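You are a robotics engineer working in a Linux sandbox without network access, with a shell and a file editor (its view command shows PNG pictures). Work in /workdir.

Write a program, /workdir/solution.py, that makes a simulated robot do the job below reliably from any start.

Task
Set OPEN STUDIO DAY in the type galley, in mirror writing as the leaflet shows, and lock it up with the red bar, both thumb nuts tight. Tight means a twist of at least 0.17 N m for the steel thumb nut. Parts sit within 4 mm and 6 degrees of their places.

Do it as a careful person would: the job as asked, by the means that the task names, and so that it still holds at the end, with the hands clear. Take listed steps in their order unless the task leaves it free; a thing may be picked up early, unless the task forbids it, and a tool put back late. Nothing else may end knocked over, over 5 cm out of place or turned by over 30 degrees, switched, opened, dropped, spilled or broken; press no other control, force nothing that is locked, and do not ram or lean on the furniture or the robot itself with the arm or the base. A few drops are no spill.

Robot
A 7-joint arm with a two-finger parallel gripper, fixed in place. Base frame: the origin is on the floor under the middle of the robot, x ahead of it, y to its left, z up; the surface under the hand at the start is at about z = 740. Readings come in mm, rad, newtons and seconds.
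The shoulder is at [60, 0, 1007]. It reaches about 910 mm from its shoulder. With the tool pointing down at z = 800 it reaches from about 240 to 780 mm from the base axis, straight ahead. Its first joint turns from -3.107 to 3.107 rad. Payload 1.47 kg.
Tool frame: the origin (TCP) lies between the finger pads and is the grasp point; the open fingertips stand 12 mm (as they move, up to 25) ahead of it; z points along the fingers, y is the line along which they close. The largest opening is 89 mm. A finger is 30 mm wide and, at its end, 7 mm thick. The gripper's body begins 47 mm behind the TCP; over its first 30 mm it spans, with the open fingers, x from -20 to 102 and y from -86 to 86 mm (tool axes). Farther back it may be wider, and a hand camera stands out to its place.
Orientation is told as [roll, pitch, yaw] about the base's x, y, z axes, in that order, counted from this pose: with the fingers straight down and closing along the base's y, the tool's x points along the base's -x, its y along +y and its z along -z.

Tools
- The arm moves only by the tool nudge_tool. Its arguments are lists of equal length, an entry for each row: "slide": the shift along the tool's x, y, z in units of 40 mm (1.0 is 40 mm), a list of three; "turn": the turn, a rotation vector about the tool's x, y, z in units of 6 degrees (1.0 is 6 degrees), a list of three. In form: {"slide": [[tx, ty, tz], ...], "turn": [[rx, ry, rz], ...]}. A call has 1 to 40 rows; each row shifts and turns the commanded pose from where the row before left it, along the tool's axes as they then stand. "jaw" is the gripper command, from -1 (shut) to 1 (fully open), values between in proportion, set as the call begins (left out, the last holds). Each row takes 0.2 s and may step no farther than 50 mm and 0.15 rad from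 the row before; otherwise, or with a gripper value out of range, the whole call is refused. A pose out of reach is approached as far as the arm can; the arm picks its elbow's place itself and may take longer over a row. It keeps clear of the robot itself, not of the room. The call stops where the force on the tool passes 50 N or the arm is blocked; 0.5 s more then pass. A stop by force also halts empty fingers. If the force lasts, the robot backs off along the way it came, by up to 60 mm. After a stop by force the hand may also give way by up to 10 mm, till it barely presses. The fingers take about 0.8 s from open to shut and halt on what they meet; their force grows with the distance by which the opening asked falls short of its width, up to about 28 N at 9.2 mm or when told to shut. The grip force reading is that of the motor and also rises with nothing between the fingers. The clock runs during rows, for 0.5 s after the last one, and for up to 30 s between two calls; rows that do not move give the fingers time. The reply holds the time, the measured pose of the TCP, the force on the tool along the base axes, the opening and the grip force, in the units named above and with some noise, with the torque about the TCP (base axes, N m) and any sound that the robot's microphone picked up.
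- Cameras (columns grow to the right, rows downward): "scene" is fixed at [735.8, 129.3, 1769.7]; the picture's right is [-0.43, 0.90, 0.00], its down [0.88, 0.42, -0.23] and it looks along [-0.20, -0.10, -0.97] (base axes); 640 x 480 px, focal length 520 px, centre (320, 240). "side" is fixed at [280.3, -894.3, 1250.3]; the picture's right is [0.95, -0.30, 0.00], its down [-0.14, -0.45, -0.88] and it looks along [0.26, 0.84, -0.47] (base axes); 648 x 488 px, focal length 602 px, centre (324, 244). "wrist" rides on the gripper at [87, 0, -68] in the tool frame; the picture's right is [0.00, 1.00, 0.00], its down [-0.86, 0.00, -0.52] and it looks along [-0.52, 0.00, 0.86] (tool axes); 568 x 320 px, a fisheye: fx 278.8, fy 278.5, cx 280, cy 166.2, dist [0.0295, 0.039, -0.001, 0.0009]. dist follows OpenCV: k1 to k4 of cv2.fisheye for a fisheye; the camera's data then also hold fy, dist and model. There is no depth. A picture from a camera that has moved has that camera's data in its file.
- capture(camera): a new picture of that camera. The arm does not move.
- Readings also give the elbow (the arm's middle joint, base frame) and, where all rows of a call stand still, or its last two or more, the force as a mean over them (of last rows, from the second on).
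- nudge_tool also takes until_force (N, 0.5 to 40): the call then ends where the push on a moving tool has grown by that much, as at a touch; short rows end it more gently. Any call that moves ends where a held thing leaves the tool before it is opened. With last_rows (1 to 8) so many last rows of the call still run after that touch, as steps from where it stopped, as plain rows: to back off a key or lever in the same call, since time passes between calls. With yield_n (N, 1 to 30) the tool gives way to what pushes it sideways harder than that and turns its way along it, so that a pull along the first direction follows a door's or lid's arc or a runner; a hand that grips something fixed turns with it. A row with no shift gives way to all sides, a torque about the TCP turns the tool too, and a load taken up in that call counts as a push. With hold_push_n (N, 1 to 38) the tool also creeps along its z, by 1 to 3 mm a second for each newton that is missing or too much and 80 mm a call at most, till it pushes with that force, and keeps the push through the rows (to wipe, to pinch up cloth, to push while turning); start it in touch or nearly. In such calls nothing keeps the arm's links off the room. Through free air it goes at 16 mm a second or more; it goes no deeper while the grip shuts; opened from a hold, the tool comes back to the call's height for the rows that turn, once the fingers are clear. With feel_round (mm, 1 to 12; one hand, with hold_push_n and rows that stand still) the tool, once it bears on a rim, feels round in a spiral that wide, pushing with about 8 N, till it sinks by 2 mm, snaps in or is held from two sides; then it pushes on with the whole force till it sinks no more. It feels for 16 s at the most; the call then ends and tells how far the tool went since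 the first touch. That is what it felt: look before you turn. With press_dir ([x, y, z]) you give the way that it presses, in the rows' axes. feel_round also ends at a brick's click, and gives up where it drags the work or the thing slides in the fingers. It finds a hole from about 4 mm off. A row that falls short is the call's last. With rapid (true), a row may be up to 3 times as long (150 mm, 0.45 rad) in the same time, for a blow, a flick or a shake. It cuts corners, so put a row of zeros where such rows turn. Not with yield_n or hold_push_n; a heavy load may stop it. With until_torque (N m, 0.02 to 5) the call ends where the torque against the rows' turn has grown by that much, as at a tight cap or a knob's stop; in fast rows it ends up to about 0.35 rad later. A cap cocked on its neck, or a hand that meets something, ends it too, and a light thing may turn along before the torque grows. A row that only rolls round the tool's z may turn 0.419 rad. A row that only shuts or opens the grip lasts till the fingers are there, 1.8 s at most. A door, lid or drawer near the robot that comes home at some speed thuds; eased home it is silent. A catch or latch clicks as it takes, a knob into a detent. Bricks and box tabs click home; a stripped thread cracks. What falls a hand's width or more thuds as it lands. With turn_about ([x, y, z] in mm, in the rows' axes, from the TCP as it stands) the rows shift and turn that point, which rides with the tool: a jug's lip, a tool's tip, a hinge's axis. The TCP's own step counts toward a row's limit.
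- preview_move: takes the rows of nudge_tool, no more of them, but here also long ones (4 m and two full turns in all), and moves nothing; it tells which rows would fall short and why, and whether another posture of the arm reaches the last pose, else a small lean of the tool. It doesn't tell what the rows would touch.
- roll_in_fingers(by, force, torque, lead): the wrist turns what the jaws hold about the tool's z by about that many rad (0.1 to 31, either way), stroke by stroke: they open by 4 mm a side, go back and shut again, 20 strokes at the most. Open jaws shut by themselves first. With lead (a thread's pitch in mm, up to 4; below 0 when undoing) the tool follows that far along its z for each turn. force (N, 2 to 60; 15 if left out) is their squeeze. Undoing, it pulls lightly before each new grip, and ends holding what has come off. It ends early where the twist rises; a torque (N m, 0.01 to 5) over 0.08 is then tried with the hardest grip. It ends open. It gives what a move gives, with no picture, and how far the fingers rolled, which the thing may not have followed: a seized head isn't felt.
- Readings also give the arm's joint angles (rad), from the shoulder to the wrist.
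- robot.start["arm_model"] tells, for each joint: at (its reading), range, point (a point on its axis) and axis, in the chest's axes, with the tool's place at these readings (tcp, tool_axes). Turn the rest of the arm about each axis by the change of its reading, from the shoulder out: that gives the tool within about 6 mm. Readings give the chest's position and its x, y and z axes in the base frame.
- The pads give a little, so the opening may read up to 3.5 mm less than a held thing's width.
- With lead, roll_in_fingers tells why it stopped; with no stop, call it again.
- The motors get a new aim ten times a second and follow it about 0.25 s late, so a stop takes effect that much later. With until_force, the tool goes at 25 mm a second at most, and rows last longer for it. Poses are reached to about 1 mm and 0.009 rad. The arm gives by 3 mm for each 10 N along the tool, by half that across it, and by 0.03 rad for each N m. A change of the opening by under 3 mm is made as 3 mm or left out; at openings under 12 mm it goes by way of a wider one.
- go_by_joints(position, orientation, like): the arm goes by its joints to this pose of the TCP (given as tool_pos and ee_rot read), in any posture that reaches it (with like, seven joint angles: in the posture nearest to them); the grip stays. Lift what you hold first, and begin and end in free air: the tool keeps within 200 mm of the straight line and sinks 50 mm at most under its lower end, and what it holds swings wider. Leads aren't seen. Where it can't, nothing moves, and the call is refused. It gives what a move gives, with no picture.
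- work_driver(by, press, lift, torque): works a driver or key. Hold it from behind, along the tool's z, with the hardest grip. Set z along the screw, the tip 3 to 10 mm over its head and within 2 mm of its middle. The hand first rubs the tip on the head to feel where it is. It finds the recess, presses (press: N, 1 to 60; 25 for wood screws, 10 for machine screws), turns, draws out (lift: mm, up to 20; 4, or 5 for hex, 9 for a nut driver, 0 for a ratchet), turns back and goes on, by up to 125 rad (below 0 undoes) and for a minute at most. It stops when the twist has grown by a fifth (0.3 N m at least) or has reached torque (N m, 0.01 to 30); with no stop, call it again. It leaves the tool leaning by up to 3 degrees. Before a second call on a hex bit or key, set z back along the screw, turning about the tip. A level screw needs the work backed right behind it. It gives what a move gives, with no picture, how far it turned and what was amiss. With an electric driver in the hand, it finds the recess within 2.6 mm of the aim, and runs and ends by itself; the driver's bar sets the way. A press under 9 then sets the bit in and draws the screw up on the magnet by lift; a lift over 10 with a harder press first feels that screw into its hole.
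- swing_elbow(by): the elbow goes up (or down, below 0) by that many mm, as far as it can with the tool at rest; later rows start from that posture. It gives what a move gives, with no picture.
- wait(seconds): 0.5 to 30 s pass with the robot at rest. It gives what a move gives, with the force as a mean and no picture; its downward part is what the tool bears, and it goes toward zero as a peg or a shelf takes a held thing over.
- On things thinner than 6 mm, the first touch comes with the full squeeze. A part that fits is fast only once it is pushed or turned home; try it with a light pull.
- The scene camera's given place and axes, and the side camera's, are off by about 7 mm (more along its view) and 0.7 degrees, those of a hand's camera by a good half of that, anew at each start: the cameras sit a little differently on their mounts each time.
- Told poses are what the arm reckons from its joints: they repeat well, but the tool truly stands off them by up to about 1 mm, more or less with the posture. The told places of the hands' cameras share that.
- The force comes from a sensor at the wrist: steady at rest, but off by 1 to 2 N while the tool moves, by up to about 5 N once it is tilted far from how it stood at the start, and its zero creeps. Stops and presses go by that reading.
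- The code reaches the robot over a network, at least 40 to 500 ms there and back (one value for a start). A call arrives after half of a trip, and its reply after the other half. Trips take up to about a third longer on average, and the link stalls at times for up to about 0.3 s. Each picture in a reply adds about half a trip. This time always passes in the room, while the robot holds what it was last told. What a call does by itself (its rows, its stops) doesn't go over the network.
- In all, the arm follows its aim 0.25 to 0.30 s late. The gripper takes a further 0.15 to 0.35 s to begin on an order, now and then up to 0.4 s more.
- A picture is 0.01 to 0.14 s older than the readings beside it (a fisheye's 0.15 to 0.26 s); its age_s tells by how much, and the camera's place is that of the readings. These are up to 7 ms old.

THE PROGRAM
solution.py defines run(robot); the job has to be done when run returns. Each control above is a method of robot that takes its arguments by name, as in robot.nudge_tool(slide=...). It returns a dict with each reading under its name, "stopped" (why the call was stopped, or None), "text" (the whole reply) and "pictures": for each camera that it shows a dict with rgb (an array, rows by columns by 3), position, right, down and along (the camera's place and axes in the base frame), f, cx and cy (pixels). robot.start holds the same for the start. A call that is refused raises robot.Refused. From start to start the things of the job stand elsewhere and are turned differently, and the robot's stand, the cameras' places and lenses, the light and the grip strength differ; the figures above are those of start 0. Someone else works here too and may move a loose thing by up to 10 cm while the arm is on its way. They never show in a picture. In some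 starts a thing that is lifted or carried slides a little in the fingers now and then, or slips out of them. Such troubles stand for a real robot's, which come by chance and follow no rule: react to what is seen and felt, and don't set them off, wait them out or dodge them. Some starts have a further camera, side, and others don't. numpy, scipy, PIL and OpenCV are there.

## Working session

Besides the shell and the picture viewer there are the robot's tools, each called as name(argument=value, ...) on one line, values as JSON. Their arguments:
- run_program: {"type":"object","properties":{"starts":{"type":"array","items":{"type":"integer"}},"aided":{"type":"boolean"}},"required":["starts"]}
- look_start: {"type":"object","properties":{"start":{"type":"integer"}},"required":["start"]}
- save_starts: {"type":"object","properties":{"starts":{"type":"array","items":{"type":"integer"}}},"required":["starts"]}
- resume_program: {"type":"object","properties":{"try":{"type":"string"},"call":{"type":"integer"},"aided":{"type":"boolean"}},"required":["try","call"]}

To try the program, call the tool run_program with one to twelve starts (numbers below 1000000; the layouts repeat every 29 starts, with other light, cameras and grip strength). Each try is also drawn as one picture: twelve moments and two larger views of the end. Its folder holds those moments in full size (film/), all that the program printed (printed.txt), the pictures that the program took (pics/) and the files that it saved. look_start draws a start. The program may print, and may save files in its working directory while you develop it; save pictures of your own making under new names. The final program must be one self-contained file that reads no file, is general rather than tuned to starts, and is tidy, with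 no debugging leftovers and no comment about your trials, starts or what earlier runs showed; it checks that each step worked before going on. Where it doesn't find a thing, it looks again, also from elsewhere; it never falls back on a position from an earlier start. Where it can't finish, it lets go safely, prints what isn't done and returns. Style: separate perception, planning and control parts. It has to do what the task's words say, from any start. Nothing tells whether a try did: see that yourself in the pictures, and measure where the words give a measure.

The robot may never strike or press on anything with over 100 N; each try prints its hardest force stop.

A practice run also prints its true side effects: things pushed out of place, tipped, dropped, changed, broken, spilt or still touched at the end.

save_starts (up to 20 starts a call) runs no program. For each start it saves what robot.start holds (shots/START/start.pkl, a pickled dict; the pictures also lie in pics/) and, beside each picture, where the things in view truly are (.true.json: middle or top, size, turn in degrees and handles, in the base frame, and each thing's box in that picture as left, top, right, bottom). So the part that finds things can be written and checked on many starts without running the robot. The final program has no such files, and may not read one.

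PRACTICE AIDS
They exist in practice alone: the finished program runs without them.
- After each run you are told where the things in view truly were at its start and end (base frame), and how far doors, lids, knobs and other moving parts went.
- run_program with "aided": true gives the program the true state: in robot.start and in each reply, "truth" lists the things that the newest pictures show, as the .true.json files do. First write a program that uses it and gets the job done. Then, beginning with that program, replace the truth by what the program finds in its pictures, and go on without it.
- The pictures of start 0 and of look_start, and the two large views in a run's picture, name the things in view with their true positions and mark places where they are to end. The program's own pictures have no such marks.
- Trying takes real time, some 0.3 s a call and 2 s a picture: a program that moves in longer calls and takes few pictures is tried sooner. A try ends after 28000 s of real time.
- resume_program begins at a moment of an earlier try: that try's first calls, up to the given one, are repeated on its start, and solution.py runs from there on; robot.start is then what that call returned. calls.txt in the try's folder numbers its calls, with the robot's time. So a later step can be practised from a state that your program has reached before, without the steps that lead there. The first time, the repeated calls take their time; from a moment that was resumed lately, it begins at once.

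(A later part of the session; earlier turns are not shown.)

```bash
cd /workdir && cat src/50_arm.py src/52_scout.py src/40_kinematics.py
```

```text
# =============================================================================
# Control: the arm
# =============================================================================


class Arm:
    """Moves the tool to poses in the base frame and keeps track of the commanded pose."""

    ROW_SHIFT, ROW_TURN, MAX_ROWS = 40.0, math.radians(6), 40
    FELL_SHORT = "out of reach, approached as far as the arm can"

    def __init__(self, robot):
        self.robot = robot
        self.kinematics = Kinematics(robot.start)
        self.reply = robot.start
        self.aim = self.pose

    @property
    def pose(self):
        turn = Rotation.from_euler("xyz", self.reply["ee_rot"]).as_matrix()
        return Pose(turn @ POINTING_DOWN, self.reply["tool_pos"])

    @property
    def joints(self):
        return np.array(self.reply["joint angles"])

    @property
    def opening(self):
        return self.reply["gripper_width"]

    @property
    def force(self):
        return np.array(self.reply.get("mean force", self.reply["force"]))

    def follow(self, poses, **options):
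        """Runs through the poses, a row each. True if they all ran without a stop."""
        for first in range(0, len(poses), self.MAX_ROWS):
            chain = [self.aim] + poses[first:first + self.MAX_ROWS]
            steps = [a.inverse() @ b for a, b in itertools.pairwise(chain)]
            self.reply = self.robot.nudge_tool(
                slide=[(step.p / self.ROW_SHIFT).tolist() for step in steps],
                turn=[(rotation_vector(step.R) / self.ROW_TURN).tolist() for step in steps],
                **options)
            off, turned = self.pose.distance(chain[-1])
            if self.reply["stopped"] or self.FELL_SHORT in self.reply or off > 8 or turned > 0.08:
                self.aim = self._aim_after_stop(chain)
                return False
            self.aim = chain[-1]
        return True

    def _aim_after_stop(self, chain):
        pose, first, last = self.pose, chain[0], chain[-1]
        if first.distance(last)[1] > 1e-6 or pose.distance(last)[1] > 0.05:
            return pose
        way = unit(last.p - first.p)
        on_line = first.p + way * np.dot(pose.p - first.p, way)
        return Pose(last.R, on_line if length(on_line - pose.p) < 2.5 else pose.p)

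    def path(self, goal, step):
        return self.kinematics.path(self.aim, goal, step, self.joints[6])

    def move(self, goal, step=40.0, rest=0, **options):
        """A straight move through free air; rest adds rows for the arm to come to a stand."""
        for _ in range(3):
            if self.follow(self.path(goal, step) + [goal] * rest, **options):
                return
            if self.reply["stopped"]:
                break
        raise Setback(f"the arm stopped short: {self.reply['stopped'] or 'out of reach'}")

    def feel(self, goal, force, step=2.0):
        """Moves to the goal unless the tool touches something. True if it got there."""
        return self.follow(self.path(goal, step) + [goal], until_force=force)

    def settle(self, goal, points, force, within=0.45):
        """Comes down onto the goal till some points of the tool's frame are over theirs. False at a touch.

        The joints' friction leaves a like error after each like approach, so the aim can allow for it.
        """
        aim = goal
        for _ in range(4):
            self.move(aim.shifted(Z * 5), step=15)
            if not self.feel(aim, force):
                return False
            log("  settle", goal.p - self.pose.p, rotation_vector(goal.R @ self.pose.R.T), np.abs(goal(points) - self.pose(points))[:, :2].max())
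            if np.abs(goal(points) - self.pose(points))[:, :2].max() < within:
                break
            aim = aim.shifted(0.8 * (goal.p - self.pose.p)).turned(0.8 * rotation_vector(goal.R @ self.pose.R.T))
        return True

    def roll(self, by, **options):
        self.reply = self.robot.roll_in_fingers(by=by, **options)
        self.aim = self.pose
        return self.reply["fingers rolled"]

    def spin(self, by):
        """Turns the tool about its own axis, in the long rows that such a turn allows."""
        start, count = self.aim, math.ceil(abs(by) / 0.4)
        self.follow([start @ Pose(rotation(Z * by * (i + 1) / count)) for i in range(count)])

    @property
    def twisted(self):
        """Whether the elbow has wandered far from the posture that the plans assume."""
        return abs(self.joints[Kinematics.ELBOW_SWING]) > 0.85

    def go_by_joints(self, goal):
        """Goes to the goal in the plain elbow-up posture."""
        angles = Rotation.from_matrix(goal.R @ POINTING_DOWN).as_euler("xyz")
        self.reply = self.robot.go_by_joints(
            position=goal.p.tolist(), orientation=angles.tolist(),
            like=self.kinematics.solve([goal])[0][0].tolist())
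        off, turned = self.pose.distance(goal)
        self.aim = goal if off < 3 and turned < 0.03 else self.pose

    def set_opening(self, width, rows=1):
        self.follow([self.aim] * rows, jaw=float(np.clip(2 * width / FULL_OPENING - 1, -1, 1)))


# =============================================================================
# Control: looking
# =============================================================================

LOOKING_OPENING, HIGH_ABOVE = 20.0, 1100.0

# Sweeps over the bench: the camera's distance, and rows of (depth, pitch, places along the bench).
SURVEY = 255, [(-90, 0.2, (-400, -200, 0, 200, 400)), (110, 0.35, (400, 200, 0, -200, -400))]
NEAR_SURVEY = 215, [(-150, 0.4, range(-480, 481, 160)), (0, 0.4, range(480, -481, -160)),
                    (150, 0.4, range(-480, 481, 160)), (270, 0.5, (480, 320, -320, -480))]


class Scout:
    """Takes pictures and keeps the model of the bench true to them."""

    def __init__(self, robot, arm, bench):
        self.robot, self.arm, self.bench = robot, arm, bench
        self.camera = Camera(robot.start["pictures"]["wrist"], arm.pose)
        self.planner = Planner(bench, arm.kinematics, self.camera)

    def look(self):
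        picture = self.robot.capture(camera="wrist")["pictures"]["wrist"]
        return View(self.camera, picture, self.arm.pose, self.arm.opening)

    def fly(self, goal, opening):
        """Takes the empty hand to a pose, and sets its opening once it is up."""
        arm = self.arm
        rise = self.planner.flying_height() - lowest(moving_hand(arm.opening), arm.aim)
        if rise > 0.5:
            arm.move(arm.aim.shifted(Z * rise), step=20)
        if abs(arm.opening - opening) > 1.5:
            arm.set_opening(opening)
        if not arm.twisted:
            self._pass(goal)
        if arm.twisted:
            log("untwist", arm.joints)
            place = self.bench.frame([-110, 0, 210])
            with contextlib.suppress(Setback):
                self._pass(Pose(tool_axes(yaw_and_lean(arm.aim.R)[0]), place))
            if length(arm.pose.p - place) < 150:
                arm.go_by_joints(Pose(tool_axes(yaw_and_lean(goal.R)[0]), place))
            else:
                self._go_high(Pose(tool_axes(math.pi), np.r_[place[:2], HIGH_ABOVE]))
            self._pass(goal)

    def _pass(self, goal):
        for pose in self.planner.route(self.arm.aim, goal, moving_hand(self.arm.opening)):
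            self.arm.move(pose, rest=pose is goal)

    def look_at(self, place, distance, count=1, **preference):
        views = []
        for pose in self.planner.viewpoints(place, distance, count, **preference):
            self.fly(pose, LOOKING_OPENING)
            views.append(self.look())
        return views

    def sweep(self, distance, rows):
        frame = self.bench.frame
        facing = bearing(frame.R[:, 0]) + math.pi
        return [view for depth, pitch, places in rows for along in places
                for view in self.look_at(frame([depth, along, 0]), distance, yaw=facing + along / 1250, pitch=pitch)]

    def find_bench(self):
        """Finds the mats and the leaflet, and gives the view from above that shows them."""
        bench, picture = self.bench, self.robot.start["pictures"]["scene"]
        fixed = Camera(picture, Pose())
        for aside in (0.9, -0.9, 0):
            scene = [View(fixed, picture)]
            if bench.find_mats(scene, (450, 0), 620):
                bench.leaflet = None
                bench.find_leaflet(scene)
                facing = bearing(bench.frame.R[:, 0]) + math.pi
                for pose in self.planner.viewpoints(bench.frame.p, 490, yaw=facing, pitch=0.27):
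                    self._go_high(pose)
                    overview = self.look()
                    if bench.find_mats([overview], bench.frame.p, 400):
                        return overview
            self._go_high(Pose(tool_axes(aside + math.pi), heading(aside) * 330 + Z * HIGH_ABOVE))
            picture = self.robot.capture(camera="scene")["pictures"]["scene"]
        raise Setback("the mats are not to be seen")

    def _go_high(self, goal):
        arm = self.arm
        arm.move(arm.aim.shifted(Z * max(0, HIGH_ABOVE - arm.aim.p[2])))
        try:
            arm.go_by_joints(goal)
        except self.robot.Refused:
            pass
        arm.move(goal, rest=1)

    def survey(self):
        """Finds everything, and calibrates the hand's camera on the way."""
        bench = self.bench
        views = [self.find_bench(), *self.sweep(*SURVEY)]
        align_with_fingers(self.camera, views[1:])
        calibrate(self.camera, bench.mats, views, (12, 8, 5, 3), SLIDING)
        if not bench.find_galley(views, bench.frame.p, 170):
            self.find_galley()
        bench.calibrate(self.camera, views, (4, 3, 2))
        bench.find_leaflet(best_views(views, bench.leaflet.pose([0, 65, 0]), 4, 60))
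        bench.find_parts(views, bench.frame.p, 620)
        bench.calibrate(self.camera, views, (3, 2, 2, 1.5))

    def find_galley(self):
        bench = self.bench
        place = bench.galley.pose.p if bench.galley else bench.frame.p
        for distance, reach in ((300, 130), (400, 260)):
            if bench.find_galley(self.look_at(place, distance, 3), place, reach):
                return
        raise Setback("the galley is not to be seen")

    def search(self, place=None):
        """Looks for missing parts: round a place, then over the bench, then from nearer."""
        bench = self.bench
        if place is not None:
            place = np.r_[place[:2], bench.table + 15]
            self._update(self.look_at(place, 230, 3), place, 190)
            if bench.missing:
                self._update(self.look_at(place, 300, 4), place, 260)
        for sweep in (SURVEY, NEAR_SURVEY):
            if bench.missing:
                self._update(self.sweep(*sweep), bench.frame.p, 620)

    def _update(self, views, place, half):
        bench = self.bench
        if length(bench.galley.pose.p - place) < half + 80 and bench.track_galley(views) is False:
            self.find_galley()
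        near = [part for part in bench.parts if length(part.pose.p - place) < half]
        bench.find_parts(views, place, half)
        if bench.missing:
            bench.find_perched_parts(views, place, 0.7 * half)
        bench.review(views, [part for part in near if part in bench.parts])
        bench.find_parts(views, place, half)
        bench.match_slots()

    def inspect(self, part):
        """Reads a part again from near by."""
        bench, views = self.bench, self.look_at(part.pose.p, 165, 3)
        bench.read_again(part, views)
        if part.name in bench.missing:
            self._update(views, part.pose.p, 120)
        if part.name in bench.missing:
            self.search(part.pose.p)
        for other in bench.parts:
            other.inspected |= length(other.pose.p - part.pose.p) < 10

    def check_forme(self, count=1):
        """Looks at the galley from above and brings it and what is set in it up to date."""
        bench = self.bench
        views = self.look_at(bench.galley.pose.p, 225, count, pitch=0.4)
        if not bench.track_galley(views):
            self.find_galley()
            views = self.look_at(bench.galley.pose.p, 225, count, pitch=0.4)
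        self.check_set_parts(views, bench.set_parts)

    def check_set_parts(self, views, parts):
        """Checks set parts against some views; if one seems gone, looks again from elsewhere."""
        bench = self.bench
        bench.review(views, parts)
        for part in [part for part in parts if part not in bench.parts]:
            bench.parts.append(part)
            bench.review(self.look_at(part.pose.p, 190, 2), [part])
            if part not in bench.parts:
                self.search(part.pose.p)
                break
        else:
            bench.match_slots()


# =============================================================================
# Planning: the arm
# =============================================================================


class Kinematics:
    """Joint angles for tool poses, with the elbow held at its highest."""

    ELBOW_SWING = 2

    def __init__(self, start):
        model = start["arm_model"]
        chest = Pose(np.array(start["chest axes"]).T, start["chest position"])
        self.rest = np.array(model["at"])
        self.limits = np.array(model["range"])
        self.points = chest(model["point"])
        self.axes = unit(np.array(model["axis"]) @ chest.R.T)
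        self.tool = chest @ Pose(np.array(model["tool_axes"]).T, model["tcp"])
        self.shoulder = self.points[0]

    def forward(self, q):
        """Tool axes and places, and the joints' axes and places, for rows of joint angles."""
        R, p = np.tile(np.eye(3), (len(q), 1, 1)), np.zeros((len(q), 3))
        axes, points = [], []
        for axis, point, angle in zip(self.axes, self.points, (q - self.rest).T):
            axes.append(R @ axis)
            points.append(R @ point + p)
            R = R @ Rotation.from_rotvec(np.outer(angle, axis)).as_matrix()
            p = points[-1] - R @ point
        return R @ self.tool.R, R @ self.tool.p + p, np.stack(axes, 1), np.stack(points, 1)

    def solve(self, poses):
        """Joint angles for each pose, and whether they reach it."""
        goal_R = np.array([pose.R for pose in poses])
        goal_p = np.array([pose.p for pose in poses])
        q = np.tile([0.0, 0.3, 0.0, 1.8, 0.0, 1.0, 0.0], (len(poses), 1))
        q[:, 0] = [bearing(pose.p - 200 * pose.R[:, 2] - self.shoulder) for pose in poses]
        q[:, 6] = [wrap(base + math.pi - yaw_and_lean(R)[0]) for base, R in zip(q[:, 0], goal_R)]
        for _ in range(25):
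            R, p, axes, points = self.forward(q)
            turn = Rotation.from_matrix(goal_R @ R.transpose(0, 2, 1)).as_rotvec()
            error = np.hstack([(goal_p - p) / 300, turn])
            if np.abs(error).max() < 1e-3:
                break
            J = np.concatenate([np.cross(axes, p[:, None] - points) / 300, axes], 2)
            J[:, self.ELBOW_SWING] = 0
            gain = np.linalg.solve(J.transpose(0, 2, 1) @ J + 1e-4 * np.eye(6), error[..., None])
            step = (J @ gain)[..., 0]
            q += step / np.maximum(1, np.abs(step).max(1, keepdims=True) / 0.4)
        q[:, 6] = wrap(q[:, 6])
        return q, np.abs(error).max(1) < 3e-3

    def strain(self, poses):
        """How awkward each pose is for the arm: 0 is easy, infinite is out of the question."""
        q, reached = self.solve(poses)
        elbow, forearm, wrist, roll = q[:, 3], np.abs(q[:, 4]), q[:, 5], np.abs(q[:, 6])
        possible = (reached & (elbow > 0.62) & (elbow < 3.0) & (forearm < 2.2) & (wrist < 2.8)
                    & (wrist > 0.1 + 0.2 * np.minimum(forearm, 1.0)) & (np.abs(q[:, 1]) < 1.7) & (roll < 3.0))
        cost = (2.0 * np.maximum(0, 1.0 - elbow) + 3.0 * np.maximum(0, 0.5 - wrist)
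                + 2.5 * np.maximum(0, roll - 2.6) + 0.5 * np.maximum(0, forearm - 1.0))
        return np.where(possible, cost, np.inf)

    def path(self, start, goal, step, roll=None):
        """Poses along the straight way to the goal, turning the way that the last joint allows."""
        (yaw, lean), (goal_yaw, goal_lean) = yaw_and_lean(start.R), yaw_and_lean(goal.R)
        turn = wrap(goal_yaw - yaw)
        swing = wrap(bearing(goal.p - self.shoulder) - bearing(start.p - self.shoulder))
        if abs(turn - swing) > 0.05:
            first, last = self.solve([start, goal])[0][:, 6]
            first = first if roll is None else roll + wrap(first - roll)
            last = first + swing - turn + wrap(last - first - swing + turn)
            if abs(last) > math.pi + 0.1:
                turn += math.copysign(math.tau, last)
        count = math.ceil(max(length(goal.p - start.p) / step, (abs(turn) + length(goal_lean - lean)) / 0.14, 1))
        return [Pose(tool_axes(yaw + turn * t, lean + (goal_lean - lean) * t), start.p + (goal.p - start.p) * t)
                for t in np.arange(1, count + 1) / count]
```

```bash
cd /workdir && cat src/54_hand.py src/56_job.py
```

```text
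# =============================================================================
# Control: handling the parts
# =============================================================================

STANDOFF, HOVER = 42.0, 29.0
TOUCH, SIDE_PUSH, PUSH = 3.0, 2.7, 3.5
NUT_TORQUE, LEAST_NUT_TORQUE, NUT_LEAD, NUT_TURNING = 0.26, 0.21, 1.0, 50.0


class Hand:
    """Takes, carries, sets and pushes parts, and checks each step by sight and touch."""

    def __init__(self, arm, scout):
        self.arm, self.scout, self.bench, self.planner = arm, scout, scout.bench, scout.planner
        self.part = self.grip = None
        self.turned = collections.defaultdict(float)

    # ---- taking and carrying

    def take(self, part, grip):
        arm, planner = self.arm, self.planner
        opening = grip.width + 2 * (planner.taking_spread(part, grip) or TAKING_SPREAD)
        self.scout.fly(part.pose @ grip.hold @ Pose(None, -STANDOFF * Z), opening)
        expected = part.pose
        if not self.bench.confirm(part, [self.scout.look()]):
            self._lose(part, f"the {part.name} is not where it was")
        if length(part.pose.p - expected.p) > 5 or planner.taking_spread(part, grip) is None:
            raise Setback(f"the {part.name} has shifted")
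        goal = part.pose @ grip.hold
        arm.move(goal @ Pose(None, -(STANDOFF - 12) * Z), step=8)
        if not arm.feel(goal, TOUCH + 1, step=3):
            self._withdraw()
            self._lose(part, "the fingers met something on the way down")
        hold = part.pose.inverse() @ arm.pose
        arm.set_opening(0)
        log("gripped", part.name, arm.opening, grip.width, arm.force, hold.p)
        if abs(arm.opening - grip.width + 0.5) > 2.6:
            arm.set_opening(max(opening, arm.opening + 5))
            self._withdraw()
            self._lose(part, f"the fingers did not close on the {part.name} as they should")
        self.part, self.grip = part, Grip(self._centred(hold, grip.hold), arm.opening)
        self._track()

    @staticmethod
    def _centred(hold, planned):
        """The hold once the closing fingers have squared the part and drawn it to their middle."""
        R = rotation_between(hold.R[:, 1], planned.R[:, 1]) @ hold.R
        return Pose(R, hold.p - R[:, 1] * (hold.p @ R[:, 1]))

    def _withdraw(self):
        self.arm.move(self.arm.aim @ Pose(None, -STANDOFF * Z), step=10, rest=1)

    def _lose(self, part, why):
        """Forgets a part, so that it is searched for anew."""
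        self.part = None
        self.bench.parts.remove(part)
        raise Setback(why, part.pose.p)

    def _track(self):
        """Moves the model of the held part with the tool, or gives it up if it has left the fingers."""
        self.part.pose = self.arm.pose @ self.grip.hold.inverse()
        if self.arm.opening < self.grip.width - 3 or "left the tool" in (self.arm.reply["stopped"] or ""):
            self._lose(self.part, f"the {self.part.name} slipped out")

    def carry(self, goal):
        """Takes the held part to a pose."""
        rig = [*bare_hand(self.grip.width), Body(self.part.shape, self.grip.hold.inverse())]
        route = self.planner.route(self.arm.aim, goal @ self.grip.hold, rig, [self.part])
        for pose in route:
            self._move(pose, step=12 if length((pose.p - self.arm.aim.p)[:2]) < 1 else 30, rest=pose is route[-1])

    def _move(self, pose, **options):
        try:
            self.arm.move(pose, **options)
        finally:
            self._track()

    def _feel(self, shift, force=TOUCH, step=2.0):
        """Shifts the held part unless it touches something. True if it went all the way."""
        free = self.arm.feel(self.arm.aim.shifted(shift), force, step)
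        self._track()
        return free

    def look_in_hand(self):
        """Measures how the part now sits in the fingers. Gives the view, or None if it shows no such part."""
        view = self.scout.look()
        pose = self.bench.held_pose(self.part, view)
        if pose is None:
            return None
        self.part.pose, self.grip.hold = pose, pose.inverse() @ view.tool
        return view

    def release(self, spread):
        self.arm.set_opening(self.grip.width + 2 * spread + 0.6)
        self.part = None
        self._withdraw()

    # ---- laying a part down

    def lay_down(self, goal):
        """Lays the held part down on the bench, and finds it again there."""
        above = goal.shifted(Z * 12)
        self.carry(above)
        rig = bare_hand(self.grip.width, 5)
        if self.look_in_hand() and clearance(rig, [goal @ self.grip.hold], self.planner.obstacles([self.part]))[0] > 0:
            self._move(above @ self.grip.hold, step=10)
        self._put(20)

    def let_go(self):
        """Frees the hand of what it holds, on a free place if there is one."""
        plan = self.planner.laying(self.part, [self.grip], self.planner.free_spots(self.part), 2)
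        if plan:
            self.lay_down(plan.goal)
        else:
            self._put(120)

    def _put(self, reach):
        part = self.part
        self._feel(-Z * reach)
        self.release(5)
        self.bench.parts.remove(part)
        self.scout.search(part.pose.p)

    # ---- setting a part in the galley

    def _over(self, turn, place, height):
        """The held part's pose with its foot at a height over a place in the galley."""
        return self.bench.galley.pose @ Pose(turn, np.r_[place[:2], height + self.part.shape.high[2]])

    def _height(self):
        """How high the held part's foot is over the galley's bed."""
        return self.bench.galley.pose.local(self.part.pose.p)[2] - self.part.shape.high[2]

    def _sight(self, slot, turn):
        """Looks afresh at the held part and the galley under it. Gives the landing place and the gap beside it."""
        name, view = self.part.name, self.look_in_hand()
        if not view:
            raise Setback(f"the {name} does not sit in the fingers as it should")
        if self.bench.track_galley([view]) is False:
            raise Setback("the galley has been moved", self.bench.galley.pose.p)
        room = self.planner.setting_room(self.part, slot, turn, [self.grip])[0]
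        log("room", room)
        if room < -0.3:
            raise Setback(f"the {name} has slid too far in the fingers")
        return self.planner.landing(slot)

    def _descend(self, turn, place, start, end, exact=False):
        """Lowers the held part over a place from one height to another. True if it touched nothing."""
        tool = self._over(turn, place, start) @ self.grip.hold
        if not exact:
            self._move(tool, step=8)
        elif not self.arm.settle(tool, self.grip.hold.local(self.part.shape.corners), TOUCH):
            self._track()
            return False
        return self._feel(Z * (end - start), step=1.5 if exact else 2.0)

    def _rise(self, height):
        self._move(self.arm.aim.shifted(Z * (height - self._height())), step=8, rest=1)

    def _pack(self, reach):
        """Pushes the held part sideways against what stands to its right."""
        right = self.bench.galley.pose.R[:, 0]
        self._feel(right * reach, SIDE_PUSH, step=0.6)
        log("packed", self.bench.galley.pose.local(self.part.pose.p), self.arm.force, self.arm.reply["stopped"])
        self._move(self.arm.aim.shifted(right * ((self.arm.pose.p - self.arm.aim.p) @ right - 0.8)))

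    def _seat(self, part, slot, place, turn):
        part.slot, part.flat, part.pose = slot, True, self.bench.galley.pose @ Pose(turn, place)

    def set_type(self, slot, turn):
        """Sets a letter, quad or reglet a little short of its line, close against what stands to its right."""
        part, bench = self.part, self.bench
        self.carry(self._over(turn, self.planner.landing(slot)[0], HOVER))
        for attempt in range(6):
            place, gap = self._sight(slot, turn)
            if slot.shape is REGLET:
                aside = 0.9 * (-1) ** attempt * ((attempt + 1) // 2)
                self._descend(turn, place + X * aside, WALL_HEIGHT + 2.5, -3, exact=True)
            else:
                aside = SIDE_GAP + 0.7 * attempt
                if self._descend(turn, place + X * (gap - aside), HOVER, WALL_HEIGHT + 3 if slot.ends_line else 2):
                    self._pack(aside + 1.5 + 2 * max(0, 1.2 - gap))
                    self._feel(-Z * (self._height() + 3), step=1.5)
            log("down", part.name, self._height(), bench.galley.pose.local(part.pose.p) - place, gap, self.arm.reply["stopped"])
            if self._height() < 3:
                break
            self._rise(HOVER)
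        else:
            raise Setback(f"the {part.name} does not go down into the galley")
        place[:2] = bench.galley.pose.local(part.pose.p)[:2]
        self.release(RELEASE_SPREAD)
        self._seat(part, slot, place, turn)
        view = self.scout.look()
        bench.track_galley([view])
        self.scout.check_set_parts([view], [other for other in bench.set_parts if other.slot.line == slot.line])
        log("set", part.name, *(self.bench.offset(part) if part.slot and part in self.bench.parts else ["LOST"]))

    def set_bar(self, slot, turn):
        """Threads the bar over both studs, and lets it slide down them."""
        part = self.part
        self.carry(self._over(turn, slot.place, HOVER))
        for aside in [np.zeros(3), *ring(4) * 0.8, *ring(6) * 1.5]:
            self._sight(slot, turn)
            self._descend(turn, slot.place + aside, STUD_HEIGHT + 2.5, BAR_DROP, exact=True)
            log("thread", self._height(), self.bench.galley.pose.local(self.part.pose.p) - slot.place, self.arm.reply["stopped"])
            if self._height() < BAR_DROP + 2:
                break
            self._rise(HOVER)
        else:
            raise Setback("the red bar does not go over the studs")
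        self.release(RELEASE_SPREAD)
        self._seat(part, slot, slot.place, turn)

    def set_nut(self, slot):
        """Sets the held nut on its stud and gives it a first turn."""
        part, (yaw, stroke) = self.part, self.planner.free_arc(slot)
        self.carry(self._over(self._upright(yaw), slot.place, HOVER))
        self._sight(slot, self._upright(yaw))
        turn = self._upright(yaw)
        if length(self.grip.hold.inverse().p[:2]) > 2.2 or angle_between(self.grip.hold.R[:, 2], -Z) > 0.12:
            raise Setback("the nut sits askew in the fingers")
        self._descend(turn, slot.place, STUD_HEIGHT + 3, STUD_HEIGHT - 4, exact=True)
        log("nut down", self._height(), self.bench.galley.pose.local(self.part.pose.p) - slot.place, self.grip.hold.p, self.arm.reply["stopped"])
        self.part = None
        self._seat(part, slot, slot.place + Z * (STUD_HEIGHT - BAR.size[2]), turn)
        self.turned[slot] = self.arm.roll(stroke, force=15, torque=NUT_TORQUE, lead=NUT_LEAD)

    def _upright(self, yaw):
        """The held nut's axes in the galley's frame when it stands upright and the tool has a yaw."""
        turn = self.bench.galley.pose.R.T @ tool_axes(yaw) @ self.grip.hold.R.T
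        return rotation_between(turn[:, 2], Z) @ turn

    def tighten(self, nut):
        """Turns a nut down its stud, stroke by stroke, until the wrist feels the twist asked for."""
        arm, bench, slot = self.arm, self.bench, nut.slot
        (yaw, stroke), thread = self.planner.free_arc(slot), STUD_HEIGHT - BAR.size[2]

        def grip():
            rise = max(0, thread - self.turned[slot] * NUT_LEAD / math.tau)
            nut.pose = Pose(nut.pose.R, bench.galley.pose(slot.place + Z * rise))
            return Pose(tool_axes(yaw), nut.pose.p + Z * (NUT.high[2] - NUT_GRIP_DEPTH + 0.8 + fingertip(2 * NUT_RADIUS)))

        self.scout.fly(grip().shifted(Z * 30), 2 * NUT_RADIUS + 13)
        view = self.scout.look()
        if bench.track_galley([view]) is False or not bench.confirm(nut, [view]) or length(bench.offset(nut)[0][:2]) > 3:
            self.turned[slot] = 0.0
            self._lose(nut, "the nut is not on its stud")
        if not arm.feel(grip(), TOUCH + 1, step=3):
            self._withdraw()
            raise Setback("the fingers met something on the way down", nut.pose.p)
        for _ in range(math.ceil(NUT_TURNING / stroke)):
            torque = NUT_TORQUE if self.turned[slot] < NUT_TURNING else LEAST_NUT_TORQUE
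            self.turned[slot] += arm.roll(stroke, force=15, torque=torque, lead=NUT_LEAD)
            log("rolled", self.turned[slot], arm.reply["strokes"], arm.reply["stopped"], self.bench.galley.pose.local(arm.pose.p), arm.joints[6], arm.opening)
            if arm.reply["stopped"]:
                nut.home = "torque asked for" in arm.reply["stopped"]
                break
            arm.spin(-((yaw - yaw_and_lean(arm.aim.R)[0] + 1) % math.tau - 1))
            arm.move(grip(), rest=1)
        grip()
        self._withdraw()

    # ---- strokes with the fingers' sides

    def _begin(self, stroke):
        start = stroke.poses[0]
        self.scout.fly(start.shifted(Z * 28), stroke.opening)
        if not self.arm.feel(start, TOUCH + 1, step=3):
            self._withdraw()
            raise Setback("the fingers met something on the way down", start.p)

    def close_up(self, part):
        """Pushes a set part, and the line behind it, up to the head. Gives by how much it fell short."""
        arm, bench, stroke = self.arm, self.bench, self.planner.closing_stroke(part)
        if not stroke:
            raise Setback("there is no room for the fingers", part.pose.p)
        self._begin(stroke)
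        end, way = stroke.poses[-1], bench.galley.pose.R[:, 1]
        if (end.p - arm.aim.p) @ way < 7 or arm.feel(end.shifted(-6 * way), PUSH):
            arm.feel(end, PUSH, step=0.6)
        short = max(0, (end.p - arm.pose.p) @ way - OVERTRAVEL)
        log("pushed", part.name, (end.p - arm.pose.p) @ way - OVERTRAVEL, arm.force, arm.reply["stopped"])
        arm.move(arm.aim.shifted(-4 * way), step=4)
        for other in bench.set_parts:
            if other is part or other.slot.line < part.slot.line:
                other.pose = other.pose.shifted(way * max(0, -bench.offset(other)[0][1] - short))
        return short

    def tip_over(self, part, stroke):
        """Rolls a long part onto its foot with the fingertips."""
        self._begin(stroke)
        self.arm.follow(stroke.poses[1:], until_force=5)
        self._withdraw()
        self.bench.parts.remove(part)
        self.scout.search(part.pose.p)


# =============================================================================
# Control: the job
# =============================================================================

MOST_STEPS_PER_SLOT, MOST_SURVEYS, MOST_SEARCHES = 24, 3, 3
PLACE_TOLERANCE, ANGLE_TOLERANCE = 4.0, math.radians(6)


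class Job:
    """Fills the slots in the leaflet's order, always going by what is seen now."""

    def __init__(self, robot):
        self.robot, self.arm, self.bench = robot, Arm(robot), Bench()
        self.scout = Scout(robot, self.arm, self.bench)
        self.planner, self.hand = self.scout.planner, Hand(self.arm, self.scout)
        self.pushes, self.searches, self.setback = collections.Counter(), collections.Counter(), None

    def run(self):
        try:
            if any(self.attempt(self.scout.survey) for _ in range(MOST_SURVEYS)):
                self.work()
        finally:
            self.stand_clear()
            self.report()

    def attempt(self, step, *arguments):
        """Takes a step. False if it met a setback, which is then kept for the recovery."""
        self.setback = None
        try:
            step(*arguments)
        except (Setback, self.robot.Refused) as trouble:
            print(f"Setback: {trouble}.")
            self.setback = trouble
        return self.setback is None

    def open_slots(self):
        """The slots that are empty or, for the nuts, not yet tight."""
        done = [part.slot for part in self.bench.set_parts if part.home or part.shape is not NUT]
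        return [slot for slot in SLOTS if slot not in done]

    def work(self):
        steps, checked = collections.Counter(), False
        while self.setback or self.open_slots() or not checked:
            slot = next(iter(self.open_slots()), None)
            steps[slot] += 1
            if steps[slot] > MOST_STEPS_PER_SLOT or self.searches[slot] > MOST_SEARCHES:
                return
            if self.setback:
                self.attempt(self.recover, getattr(self.setback, "place", None))
            elif slot:
                self.attempt(self.advance, slot)
            else:
                checked = self.attempt(self.scout.check_forme, 2) and not self.open_slots()

    def recover(self, place):
        if self.hand.part:
            self.hand.let_go()
        if place is not None:
            self.scout.search(place)

    def advance(self, slot):
        """Takes one step toward filling a slot."""
        bench = self.bench
        strays = bench.strays()
        if not strays and slot.shape is not REGLET and self.slack_parts(slot):
            return self.close_up(self.slack_parts(slot))
        if slot not in bench.empty_slots:
            return self.hand.tighten(next(part for part in bench.parts if part.slot is slot))
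        loose = [part for part in bench.parts if part.shape is slot.shape and not part.slot]
        if not loose and not strays:
            self.searches[slot] += 1
            return self.scout.search(bench.galley.pose.p)
        part = max(loose or strays, key=lambda part: (part in strays, bench.frame.local(part.pose.p)[1]))
        first = next((stray for stray in strays if stray is not part), part)
        first = self.planner.burden(first) or first
        if first.doubtful:
            return self.scout.inspect(first)
        plan = self.planner.setting(part, slot) if first is part and part in loose else None
        log("== slot", SLOTS.index(slot), first.name, first.pose.p, plan and plan.cost)
        if plan:
            self.set(plan, slot)
        else:
            self.rearrange(first)

    def set(self, plan, slot):
        turn = self.bench.galley.pose.R.T @ plan.goal.R
        self.hand.take(plan.part, plan.grip)
        if slot.shape is NUT:
            self.hand.set_nut(slot)
        elif slot.shape is BAR:
            self.hand.set_bar(slot, turn)
            self.scout.check_forme(2)
            plan.part.home = plan.part.slot is slot
        else:
            self.hand.set_type(slot, turn)

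    def rearrange(self, part):
        """Rights a part, or brings it to a free place, or else clears a neighbour away from it."""
        planner, wrong = self.planner, wrongness(part.shape, upper_face(part.pose.R))
        log("== rearrange", part.name, part.pose.p, wrong, part.flat)
        if wrong and part.flat and part.shape in (REGLET, BAR) and part not in self.bench.strays():
            stroke = planner.tipping_stroke(part)
            if stroke:
                return self.hand.tip_over(part, stroke)
        plans = itertools.chain((planner.relaying(part, righting) for righting in ([1, 0] if wrong else [0])),
                                (planner.relaying(other, 0) for other in planner.neighbours(part)))
        plan = next(filter(None, plans), None)
        if plan is None:
            self.bench.parts.remove(part)
            raise Setback(f"found no grip on the {part.name}", part.pose.p)
        self.hand.take(plan.part, plan.grip)
        self.hand.lay_down(plan.goal)

    def slack_parts(self, slot):
        """The parts of the line before a slot that have yet to be pushed up to the head."""
        return [part for part in self.bench.set_parts
                if part.slot.line == slot.line - 1 < len(FORME) and not part.home and not self.bench.is_enclosed(part)]

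    def close_up(self, parts):
        """Pushes parts home; one that stops at the same place time and again is as far as it goes."""
        for part in parts:
            short = self.hand.close_up(part)
            part.home = short < 1.8 + 0.5 * self.pushes[part.slot]
            self.pushes[part.slot] += 1
        self.scout.check_forme()

    def stand_clear(self):
        if self.hand.part:
            self.attempt(self.hand.let_go)
        self.attempt(self.arm.move, self.arm.aim.shifted(Z * np.clip(self.bench.table + 200 - self.arm.aim.p[2], 0, 120)))

    def report(self):
        faults = [f"the {slot.shape.name} of line {slot.line + 1} is not set" for slot in self.bench.empty_slots]
        for part in self.bench.set_parts:
            shift, angle = self.bench.offset(part)
            if length(shift) > PLACE_TOLERANCE or angle > ANGLE_TOLERANCE:
                faults.append(f"the {part.name} of line {part.slot.line + 1} is {length(shift):.0f} mm off its place")
            if part.shape is NUT and not part.home:
                faults.append("a thumb nut is not tight")
        print("Not done: " + "; ".join(faults) + "." if faults else "The forme is set and locked up.")


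def run(robot):
    Job(robot).run()
```

```bash
cd /workdir && cat src/36_bench.py
```

```text
# =============================================================================
# Perception: the bench and what lies on it
# =============================================================================

# Parts that are told apart together: their shapes, and the size and clearness of their spots.
FAMILIES = [([BAR], 20, 0.12), ([NARROW_QUAD, WIDE_QUAD, REGLET], 9, 0.25), (LETTERS, 8, 0.2), ([NUT], 2, 0.15)]


def spins(count, span=math.tau, first=0.0):
    return np.array([rotation(Z * (first + span * i / count)) for i in range(count)])


@functools.cache
def lies(shape):
    """The ways that a part may lie, as rotations: flat, leaning on something, or toppled."""
    if shape is NUT:
        leaning = [spin @ rotation(X * lean) for lean in (0.4, 0.8, 1.2, 1.57, 1.9, 2.7) for spin in spins(18)]
        return np.array([np.eye(3), rotation(X * math.pi), *leaning])
    span = math.pi if len(symmetries(shape)) > 1 else math.tau
    turns = spins(round(span * max(4, shape.radius / 5)), span)
    if shape.radius > 60:
        tilts = [rotation(Y * lean) @ rotation(X * roll) for lean in (-0.1, 0, 0.1) for roll in (-0.5, 0, 0.5, 1.57)]
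    else:
        tilts = [np.eye(3), rotation(X * math.pi), *map(rotation, [*ring(6) * 0.42, *ring(4) * 0.9, *ring(4) * 1.57])]
    return np.array([turn @ tilt for turn in turns for tilt in tilts])


def twins(body, shape):
    """The distinct poses in which a shape fills about the same box as a body does."""
    turns = []
    for turn in QUARTER_TURNS:
        alike = any(np.allclose(turn @ same, known) for same in symmetries(shape) for known in turns)
        if not alike and np.abs(np.abs(turn) @ shape.size - body.shape.size).max() < 6:
            turns.append(turn)
    return [Body(shape, body.pose @ Pose(turn)) for turn in turns]


def rest_height(shape, R):
    """How high a shape's origin stands over its lowest point."""
    if shape is NUT:
        lean = math.hypot(R[2, 0], R[2, 1])
        return max(drum.radius * lean - R[2, 2] * z for drum in shape.solids for z in (drum.low[2], drum.high[2]))
    return -(shape.corners @ R[2]).min()


def upper_face(R):
    """The axis of a part, with its sign, that points most nearly up."""
    axis = np.argmax(np.abs(R[2]))
    return np.eye(3)[axis] * np.sign(R[2, axis])


def wrongness(shape, up):
    """How many quarter turns a part is from standing as it must, given its axis that points up."""
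    return min(round(angle_between(same @ up, Z) / (math.pi / 2)) for same in symmetries(shape))


@dataclass(eq=False)
class Reading:
    """One way to explain a spot in the pictures."""
    body: Body
    score: float
    edges: float
    sound: bool


@dataclass(eq=False)
class Part(Body):
    views: list
    readings: dict = field(default_factory=dict)
    flat: bool = False
    slot: Slot = None
    home: bool = False
    inspected: bool = False

    @property
    def doubtful(self):
        """Whether the part should be seen from nearer before it is taken."""
        if self.inspected:
            return False
        own = self.readings[self.name]
        rival = max((reading.score for reading in self.readings.values() if reading is not own), default=0)
        return not self.flat or wrongness(self.shape, upper_face(self.pose.R)) > 0 or own.edges < 0.6 or rival > 0.9 * own.score


class Bench:
    """What is known of the table and the things on it."""

    def __init__(self):
        self.table = NOMINAL_TABLE
        self.frame = self.galley = self.leaflet = None
        self.mats, self.parts = [], []

    @property
    def things(self):
        return [body for body in (*self.parts, self.galley, self.leaflet) if body]

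    @property
    def missing(self):
        return collections.Counter(STOCK) - collections.Counter(part.name for part in self.parts)

    @property
    def set_parts(self):
        return sorted((part for part in self.parts if part.slot), key=lambda part: SLOTS.index(part.slot))

    @property
    def empty_slots(self):
        return [slot for slot in SLOTS if all(part.slot is not slot for part in self.parts)]

    def ground(self, points):
        """The height of the table, a mat or the galley's bed under each point."""
        heights = np.full(np.shape(points)[:-1], self.table)
        for body, thickness in [*((mat, MAT_THICKNESS) for mat in self.mats), (self.galley, BED_THICKNESS)]:
            heights[np.all(np.abs(body.pose.local(points))[..., :2] < body.shape.high[:2], -1)] += thickness
        return heights

    # ---- the large things

    def _guess(self, shape, views, R, place, reach, cell, count=1):
        patch = Patch(views, unexplained_pixels(views, self.mats if shape is BOARD else []),
                      place + Z * shape.size[1] * R[0, 2, 1] / 3, reach + 1.5 * shape.radius, cell)
        return patch.search(shape, R, np.tile(place, (len(R), 1)), reach, 2, count)

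    def find_mats(self, views, place, reach):
        """Finds the two mats. They give the bench's frame: x away from the robot, y along the bench."""
        self.mats = []
        for _ in range(2):
            middle = np.r_[place[:2], self.table + MAT_THICKNESS / 2]
            score, mat = self._guess(BOARD, views, spins(18, math.pi), middle, reach, 8)[0]
            if score < 0.03 * BOARD.size[0] * BOARD.size[1]:
                return False
            self.mats.append(fit(mat, views, SLIDING, (16, 10, 6, 4, 3)))
        a, b = (mat.pose.p for mat in self.mats)
        middle, away = np.r_[(a + b)[:2] / 2, self.table], np.cross(a - b, Z)
        self.frame = Pose(rotation(Z * bearing(away * np.sign(away @ middle))), middle)
        return length(a - b) > 400

    def find_leaflet(self, views):
        """Finds the leaflet behind the galley or, once it is known, where it stands more exactly."""
        if self.leaflet:
            start, swing, steps = self.leaflet.pose, 0.16, [(32, 3), (8, 2)]
        else:
            start = self.frame @ Pose(rotation(Z * -math.pi / 2) @ rotation(X * LEAFLET_LEAN), [200, 0, 0])
            swing, steps = 1.0, [(170, 4), (50, 3)]
        R, place = spins(round(swing / 0.02), swing, -swing / 2) @ start.R, start.p
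        for reach, cell in steps:
            self.leaflet = self._guess(LEAFLET, views, R, place, reach, cell)[0][1]
            place = self.leaflet.pose.p

    def find_galley(self, views, place, reach):
        place = np.r_[place[:2], self.table + BED_THICKNESS]
        views = best_views(views, place, 5, 100)
        guesses = [fit(body, views, SLIDING, (10, 6, 4, 3), self.parts)
                   for _, body in self._guess(GALLEY, views, spins(72), place, reach, 3, 8)]
        best = max(guesses, key=lambda body: edge_support(body, views, self.parts)[0])
        if edge_support(best, views, self.parts)[0] < 0.35:
            return False
        self._move_galley(best.pose)
        return True

    def _move_galley(self, pose):
        for part in self.parts:
            if part.slot:
                part.pose = pose @ self.galley.pose.inverse() @ part.pose
        self.galley = Body(GALLEY, pose)

    def track_galley(self, views):
        """Follows small shifts of the galley. False if it is not where it was, None if the views miss it."""
        galley = fit(Body(GALLEY, self.galley.pose), views, SLIDING, (6, 3, 2, 1.5), self.parts)
        support, count = edge_support(galley, views, self.parts)
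        log("galley", support, count, self.galley.pose.local(galley.pose.p)[:2], self.galley.pose.distance(galley.pose)[1])
        if count < 25:
            return None
        if support > 0.35:
            self._move_galley(galley.pose)
        return bool(support > 0.35)

    def calibrate(self, camera, views, reaches):
        """Brings the camera's mount, the table's height and all poses into agreement."""
        bodies = [self.galley, *self.parts]
        calibrate(camera, bodies, views, reaches)
        lows = [body.pose.p[2] - rest_height(body.shape, body.pose.R) for body in self.parts if body.flat]
        rises = [low - self.ground(body.pose.p) for low, body in zip(lows, filter(lambda b: b.flat, self.parts))]
        rise = np.median([self.galley.pose.p[2] - BED_THICKNESS - self.table, *rises])
        self.table += rise
        self.frame = self.frame.shifted(Z * rise)
        level = Pose(rotation(Z * bearing(self.galley.pose.R[:, 0])), np.r_[self.galley.pose.p[:2], self.table + BED_THICKNESS])
        self.galley = fit(Body(GALLEY, level), views, SLIDING, (2, 1.5), self.parts)
        for mat in self.mats:
            mat.pose = mat.pose.shifted(Z * rise)
            fit(mat, views, SLIDING, (6, 3, 2), self.parts)
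        for part in self.parts:
            self._settle(part)

    # ---- the parts

    def find_parts(self, views, place, half):
        """Searches the square round a place for the parts that are missing."""
        for shapes, size, least in FAMILIES:
            tried = []
            while any(shape.name in self.missing for shape in shapes):
                unexplained = unexplained_pixels(views, self.things)
                patch = Patch(views, unexplained, np.r_[place[:2], self.table + 17], half, 2.5)
                spots = [spot for spot in patch.spots(shapes[0].material, size, least)
                         if self._on_bench(spot) and all(length(spot - old) > 8 for old in tried)]
                if not spots or len(tried) > 40:
                    break
                for spot in spots[:16]:
                    covered = any(np.all(np.abs(part.pose.local(spot)) < part.shape.high + 3) for part in self.parts)
                    part = None if covered else self._read(shapes, spot, views, unexplained, [self.galley])
                    if part is None or length(part.pose.p - spot) < part.shape.radius:
                        tried.append(spot)
                    if part:
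                        self.parts.append(part)
                        unexplained = unexplained_pixels(views, self.things)
                self._share_names(shapes)

    def find_perched_parts(self, views, place, half):
        """Searches for missing parts on top of those known ones that the views bear out least."""
        def support(part):
            return edge_support(part, best_views(views, part.pose.p, 3, 20), self.things)[0]

        unexplained = unexplained_pixels(views, [self.galley, self.leaflet])
        beneath = sorted((part for part in self.parts if length(part.pose.p - place) < half), key=support)[:5]
        spots = [part.pose([x, 0, 0]) + Z * 18 for part in beneath for x in spaced(part.shape.low[0], part.shape.high[0], 45)]
        spots = [spot for i, spot in enumerate(spots) if all(length(spot - other) > 25 for other in spots[:i])]
        for name in self.missing:
            found = [self._read([SHAPES[name]], spot, views, unexplained, self.things, 30) for spot in spots]
            found = [part for part in found if part and part.readings[name].edges > 0.48]
            log("perched", name, [(part.pose.p, part.readings[name].edges, part.readings[name].score) for part in found])
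            if found:
                self.parts.append(max(found, key=lambda part: part.readings[name].score))

    def _on_bench(self, spot):
        near = min(self.frame.local(mat.corners)[:, 0].min() for mat in self.mats)
        away, along, _ = self.frame.local(spot)
        return near - 70 < away < near + 560 and abs(along) < 640

    def _levels(self, place, supports):
        """The heights at which something may lie near a place: on the ground or on one of some things."""
        points = place + np.vstack([ring(8) * 20, ring(4) * 8])
        levels, above = list(np.unique(self.ground(points))), points + Z * 200
        for body in supports:
            depth, _ = body.shape.trace(body.pose.local(above), np.tile(-body.pose.R[2], (len(points), 1)))
            top = above[0, 2] - depth.min()
            if self.table < top < self.table + 50 and all(abs(top - level) > 5 for level in levels):
                levels.append(top)
        return levels

    def _read(self, shapes, place, views, unexplained, supports, reach=None):
        """The part that best explains a spot, with how well each of the shapes would."""
        radius = max(shape.radius for shape in shapes)
        views = best_views(views, place, 4, min(radius, 30))
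        if len(views) < 2:
            return None
        patch = Patch(views, unexplained, place, 2.7 * radius + 15 + (reach or 0), 1.0 if radius < 25 else 1.5)
        levels, guesses, runners_up = self._levels(place, supports), [], []
        for shape in shapes:
            R = np.repeat(lies(shape), len(levels), 0)
            p = np.array([[*place[:2], level + rest_height(shape, axes)] for axes, level in zip(R, itertools.cycle(levels))])
            stride = 1 if shape is NUT else 2 + (shape.radius > 60)
            best, *rest = patch.search(shape, R, p, max(reach or 12, shape.radius ** 2 / 100), stride, 16)
            guesses.append(best)
            runners_up += rest
        readings = {}

        def weigh(bodies):
            for body in bodies:
                reading = self._judge(fit(body, views, FREE, (4, 3, 2, 2), self.things), views, unexplained)
                if body.name not in readings or reading.score > readings[body.name].score:
                    readings[body.name] = reading
            return max(readings.values(), key=lambda reading: reading.score)

        best = weigh(body for _, body in guesses + sorted(runners_up, key=lambda guess: -guess[0])[:15 if NUT in shapes else 7])
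        if best.edges > 0.25:
            rivals = [twin for shape in shapes for twin in twins(best.body, shape)]
            best = weigh(sorted(rivals, key=lambda twin: -colour_support(twin, views[:2], unexplained)[0])[:8])
        return Part(best.body.shape, best.body.pose, views, readings) if best.sound else None

    def _judge(self, body, views, unexplained):
        colour, area = colour_support(body, views, unexplained)
        edges, count = edge_support(body, views, self.things)
        lift = body.pose.p[2] - rest_height(body.shape, body.pose.R) - self.table
        core = Body(block("core", np.maximum(body.shape.size - 14, 1), PLAIN), Pose())
        possible = -4 < lift < 42 and clearance([core], [body.pose], self.parts)[0] > 0
        enough = edges > 0.45 if body.shape is NUT else edges > 0.35 and colour > 0.2 * area
        score = (colour + (edges - 0.3) * 8 * count * body.shape.spacing) / len(views)
        return Reading(body, score if possible else min(score, 0), edges, possible and enough and count > 25)

    def _share_names(self, shapes):
        """Gives each loose part of a family the name that suits it, no name more often than it is in stock."""
        names = collections.Counter(name for name in STOCK if SHAPES[name] in shapes)
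        names = list((names - collections.Counter(part.name for part in self.parts if part.slot)).elements())
        loose = [part for part in self.parts if part.shape in shapes and not part.slot]
        scores = [[part.readings[name].score if name in part.readings else -1e6 for name in names] for part in loose]
        named = dict(zip(*linear_sum_assignment(-np.reshape(scores, (len(loose), len(names))))))
        for index, part in enumerate(loose):
            if index not in named or names[named[index]] not in part.readings:
                self.parts.remove(part)
                continue
            body = part.readings[names[named[index]]].body
            if body.shape is not part.shape:
                part.shape, part.pose = body.shape, body.pose
            self._settle(part)

    def _settle(self, part):
        """If a part all but lies flat on the ground under it, fits it as doing so."""
        shape, pose = part.shape, part.pose
        tilt = rotation_between(pose.R @ upper_face(pose.R), Z)
        level = Pose(tilt @ pose.R, np.r_[pose.p[:2], self.ground(pose.p) + rest_height(shape, tilt @ pose.R)])
        part.flat = np.abs(level(shape.corners) - part.corners)[:, 2].max() < 3.0
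        if part.flat:
            part.pose = level
            fit(part, part.views, SLIDING, (3, 2), self.things)

    # ---- keeping track

    def confirm(self, part, views):
        """Fits a part to fresh views. False if they do not show it about where it was, None if they miss it."""
        others = [thing for thing in self.things if thing is not part]
        along = np.r_[part.pose.R[:, 0], 0, 0, 0]
        starts = [along * by for by in (range(-48, 49, 6) if part.shape.radius > 60 and not part.slot else [0])]
        if part.flat:
            pose, edges, count = refit(part, views, SLIDING, others, starts)
        else:
            pose = refit(part, [*views, *part.views], FREE, others, starts)[0]
            edges, count = edge_support(Body(part.shape, pose), views, others)
        colour, area = colour_support(Body(part.shape, pose), views, unexplained_pixels(views, self._near(part, others)))
        log("confirm", part.name, part.flat, edges, count, colour / area, area, part.pose.distance(pose))
        if count < 20:
            return None
        if edges < (0.3 if part.slot else 0.42) or (part.shape is not NUT and area > 100 and colour < 0.15 * area):
            return False
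        part.pose = pose
        return True

    @staticmethod
    def _near(part, bodies):
        return [body for body in bodies if body.shape is not LEAFLET and body.shape is not GALLEY
                and length(body.pose.p - part.pose.p) < body.shape.radius + part.shape.radius + 15]

    def review(self, views, parts):
        """Brings those of some parts that the views show up to date, and forgets those that are gone."""
        for part in [part for part in parts if not self.is_enclosed(part)]:
            near = [view for view in best_views(views, part.pose.p, 3, min(part.shape.radius, 30))
                    if length(view.pose.p - part.pose.p) < 380]
            if near and self.confirm(part, near) is False:
                self.parts.remove(part)
            elif part.home and self.offset(part)[0][1] < -3.5:
                part.home = False

    def is_enclosed(self, part):
        """Whether a set part is held fast by one of a later line."""
        return bool(part.slot) and any(other.home and other.slot.line > part.slot.line for other in self.parts)

    def read_again(self, part, views):
        """Reads a part anew from near views; it is forgotten if they do not show it."""
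        self.parts.remove(part)
        shapes = next(shapes for shapes, _, _ in FAMILIES if part.shape in shapes)
        found = self._read(shapes, part.pose.p, views, unexplained_pixels(views, self.things), [self.galley])
        if found:
            self.parts.append(found)
            self._share_names(shapes)

    def held_pose(self, part, view):
        """Where a picture shows a part that should be between the fingers; None if it does not.

        One picture tells little about distance, so the part counts as having slid only on clear evidence.
        """
        x, y, z = view.tool.R.T
        none, others = np.zeros(3), [thing for thing in self.things if thing is not part]
        freedom = np.array([[*x, *none], [*z, *none], [*none, *y], [*none, *z]]).T
        firmness = 1 / np.array([0.5, 3.0, 0.06, 0.01]) ** 2
        pose, edges, count = refit(part, [view], freedom, others, anchor=(part.pose, 10 * firmness))
        tilt = 3 / part.shape.radius
        for slides, hold in ((itertools.product([0], (0, 3, 6), (0, -tilt, tilt), [0]), 2.0),
                             (itertools.product((0, -5, 5, -10, 10), (0, -4, 4, 8), np.arange(-3, 4) * 1.5 * tilt, [0]), 0.02)):
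            slid = refit(part, [view], freedom, others, [freedom @ slide for slide in slides], (part.pose, hold * firmness))
            log("held", part.name, edges, "slid", slid[1], count, view.tool.local(slid[0].p) - view.tool.local(part.pose.p), rotation_vector(slid[0].R @ part.pose.R.T) @ view.tool.R)
            if slid[1] > edges + 0.05:
                pose, edges, count = slid
            if edges > 0.42:
                break
        return pose if edges > 0.33 and count > 15 else None

    def offset(self, part, slot=None):
        """How far a part is from its slot: a shift in the galley's frame, and an angle."""
        pose, place = self.galley.pose.inverse() @ part.pose, (slot or part.slot).place
        if part.shape is NUT:
            return pose.p - place, angle_between(pose.R[:, 2], Z)
        return pose.p - place, min(length(rotation_vector(pose.R @ same)) for same in symmetries(part.shape))

    def match_slots(self):
        """Counts a part as set if it stands in or before its slot and all earlier slots are filled."""
        def stands_in(part, slot):
            (x, y, z), angle = self.offset(part, slot)
            room = 6 if slot.line >= len(FORME) else 48
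            return abs(x) < 4.5 and -room < y < 4.5 and -3 < z < (9 if part.shape is NUT else 3) and angle < 0.12

        gap = False
        for slot in SLOTS:
            part = next((part for part in self.parts if part.slot is slot), None)
            if part and (gap or not stands_in(part, slot)) and not (part.home or self.is_enclosed(part)):
                part.slot = None
            elif not part and not gap:
                for part in self.parts:
                    if part.shape is slot.shape and not part.slot and stands_in(part, slot):
                        part.slot = slot
                        break
            gap = gap or slot in self.empty_slots

    def strays(self):
        """Loose parts that lie in the galley or lean into it."""
        def intrudes(part):
            x, y, _ = self.galley.pose.local(part.pose(part.shape.probes[0])).T
            return np.any((np.abs(x) < 104) & (np.abs(y) < 92))
        return [part for part in self.parts if not part.slot and intrudes(part)]
```

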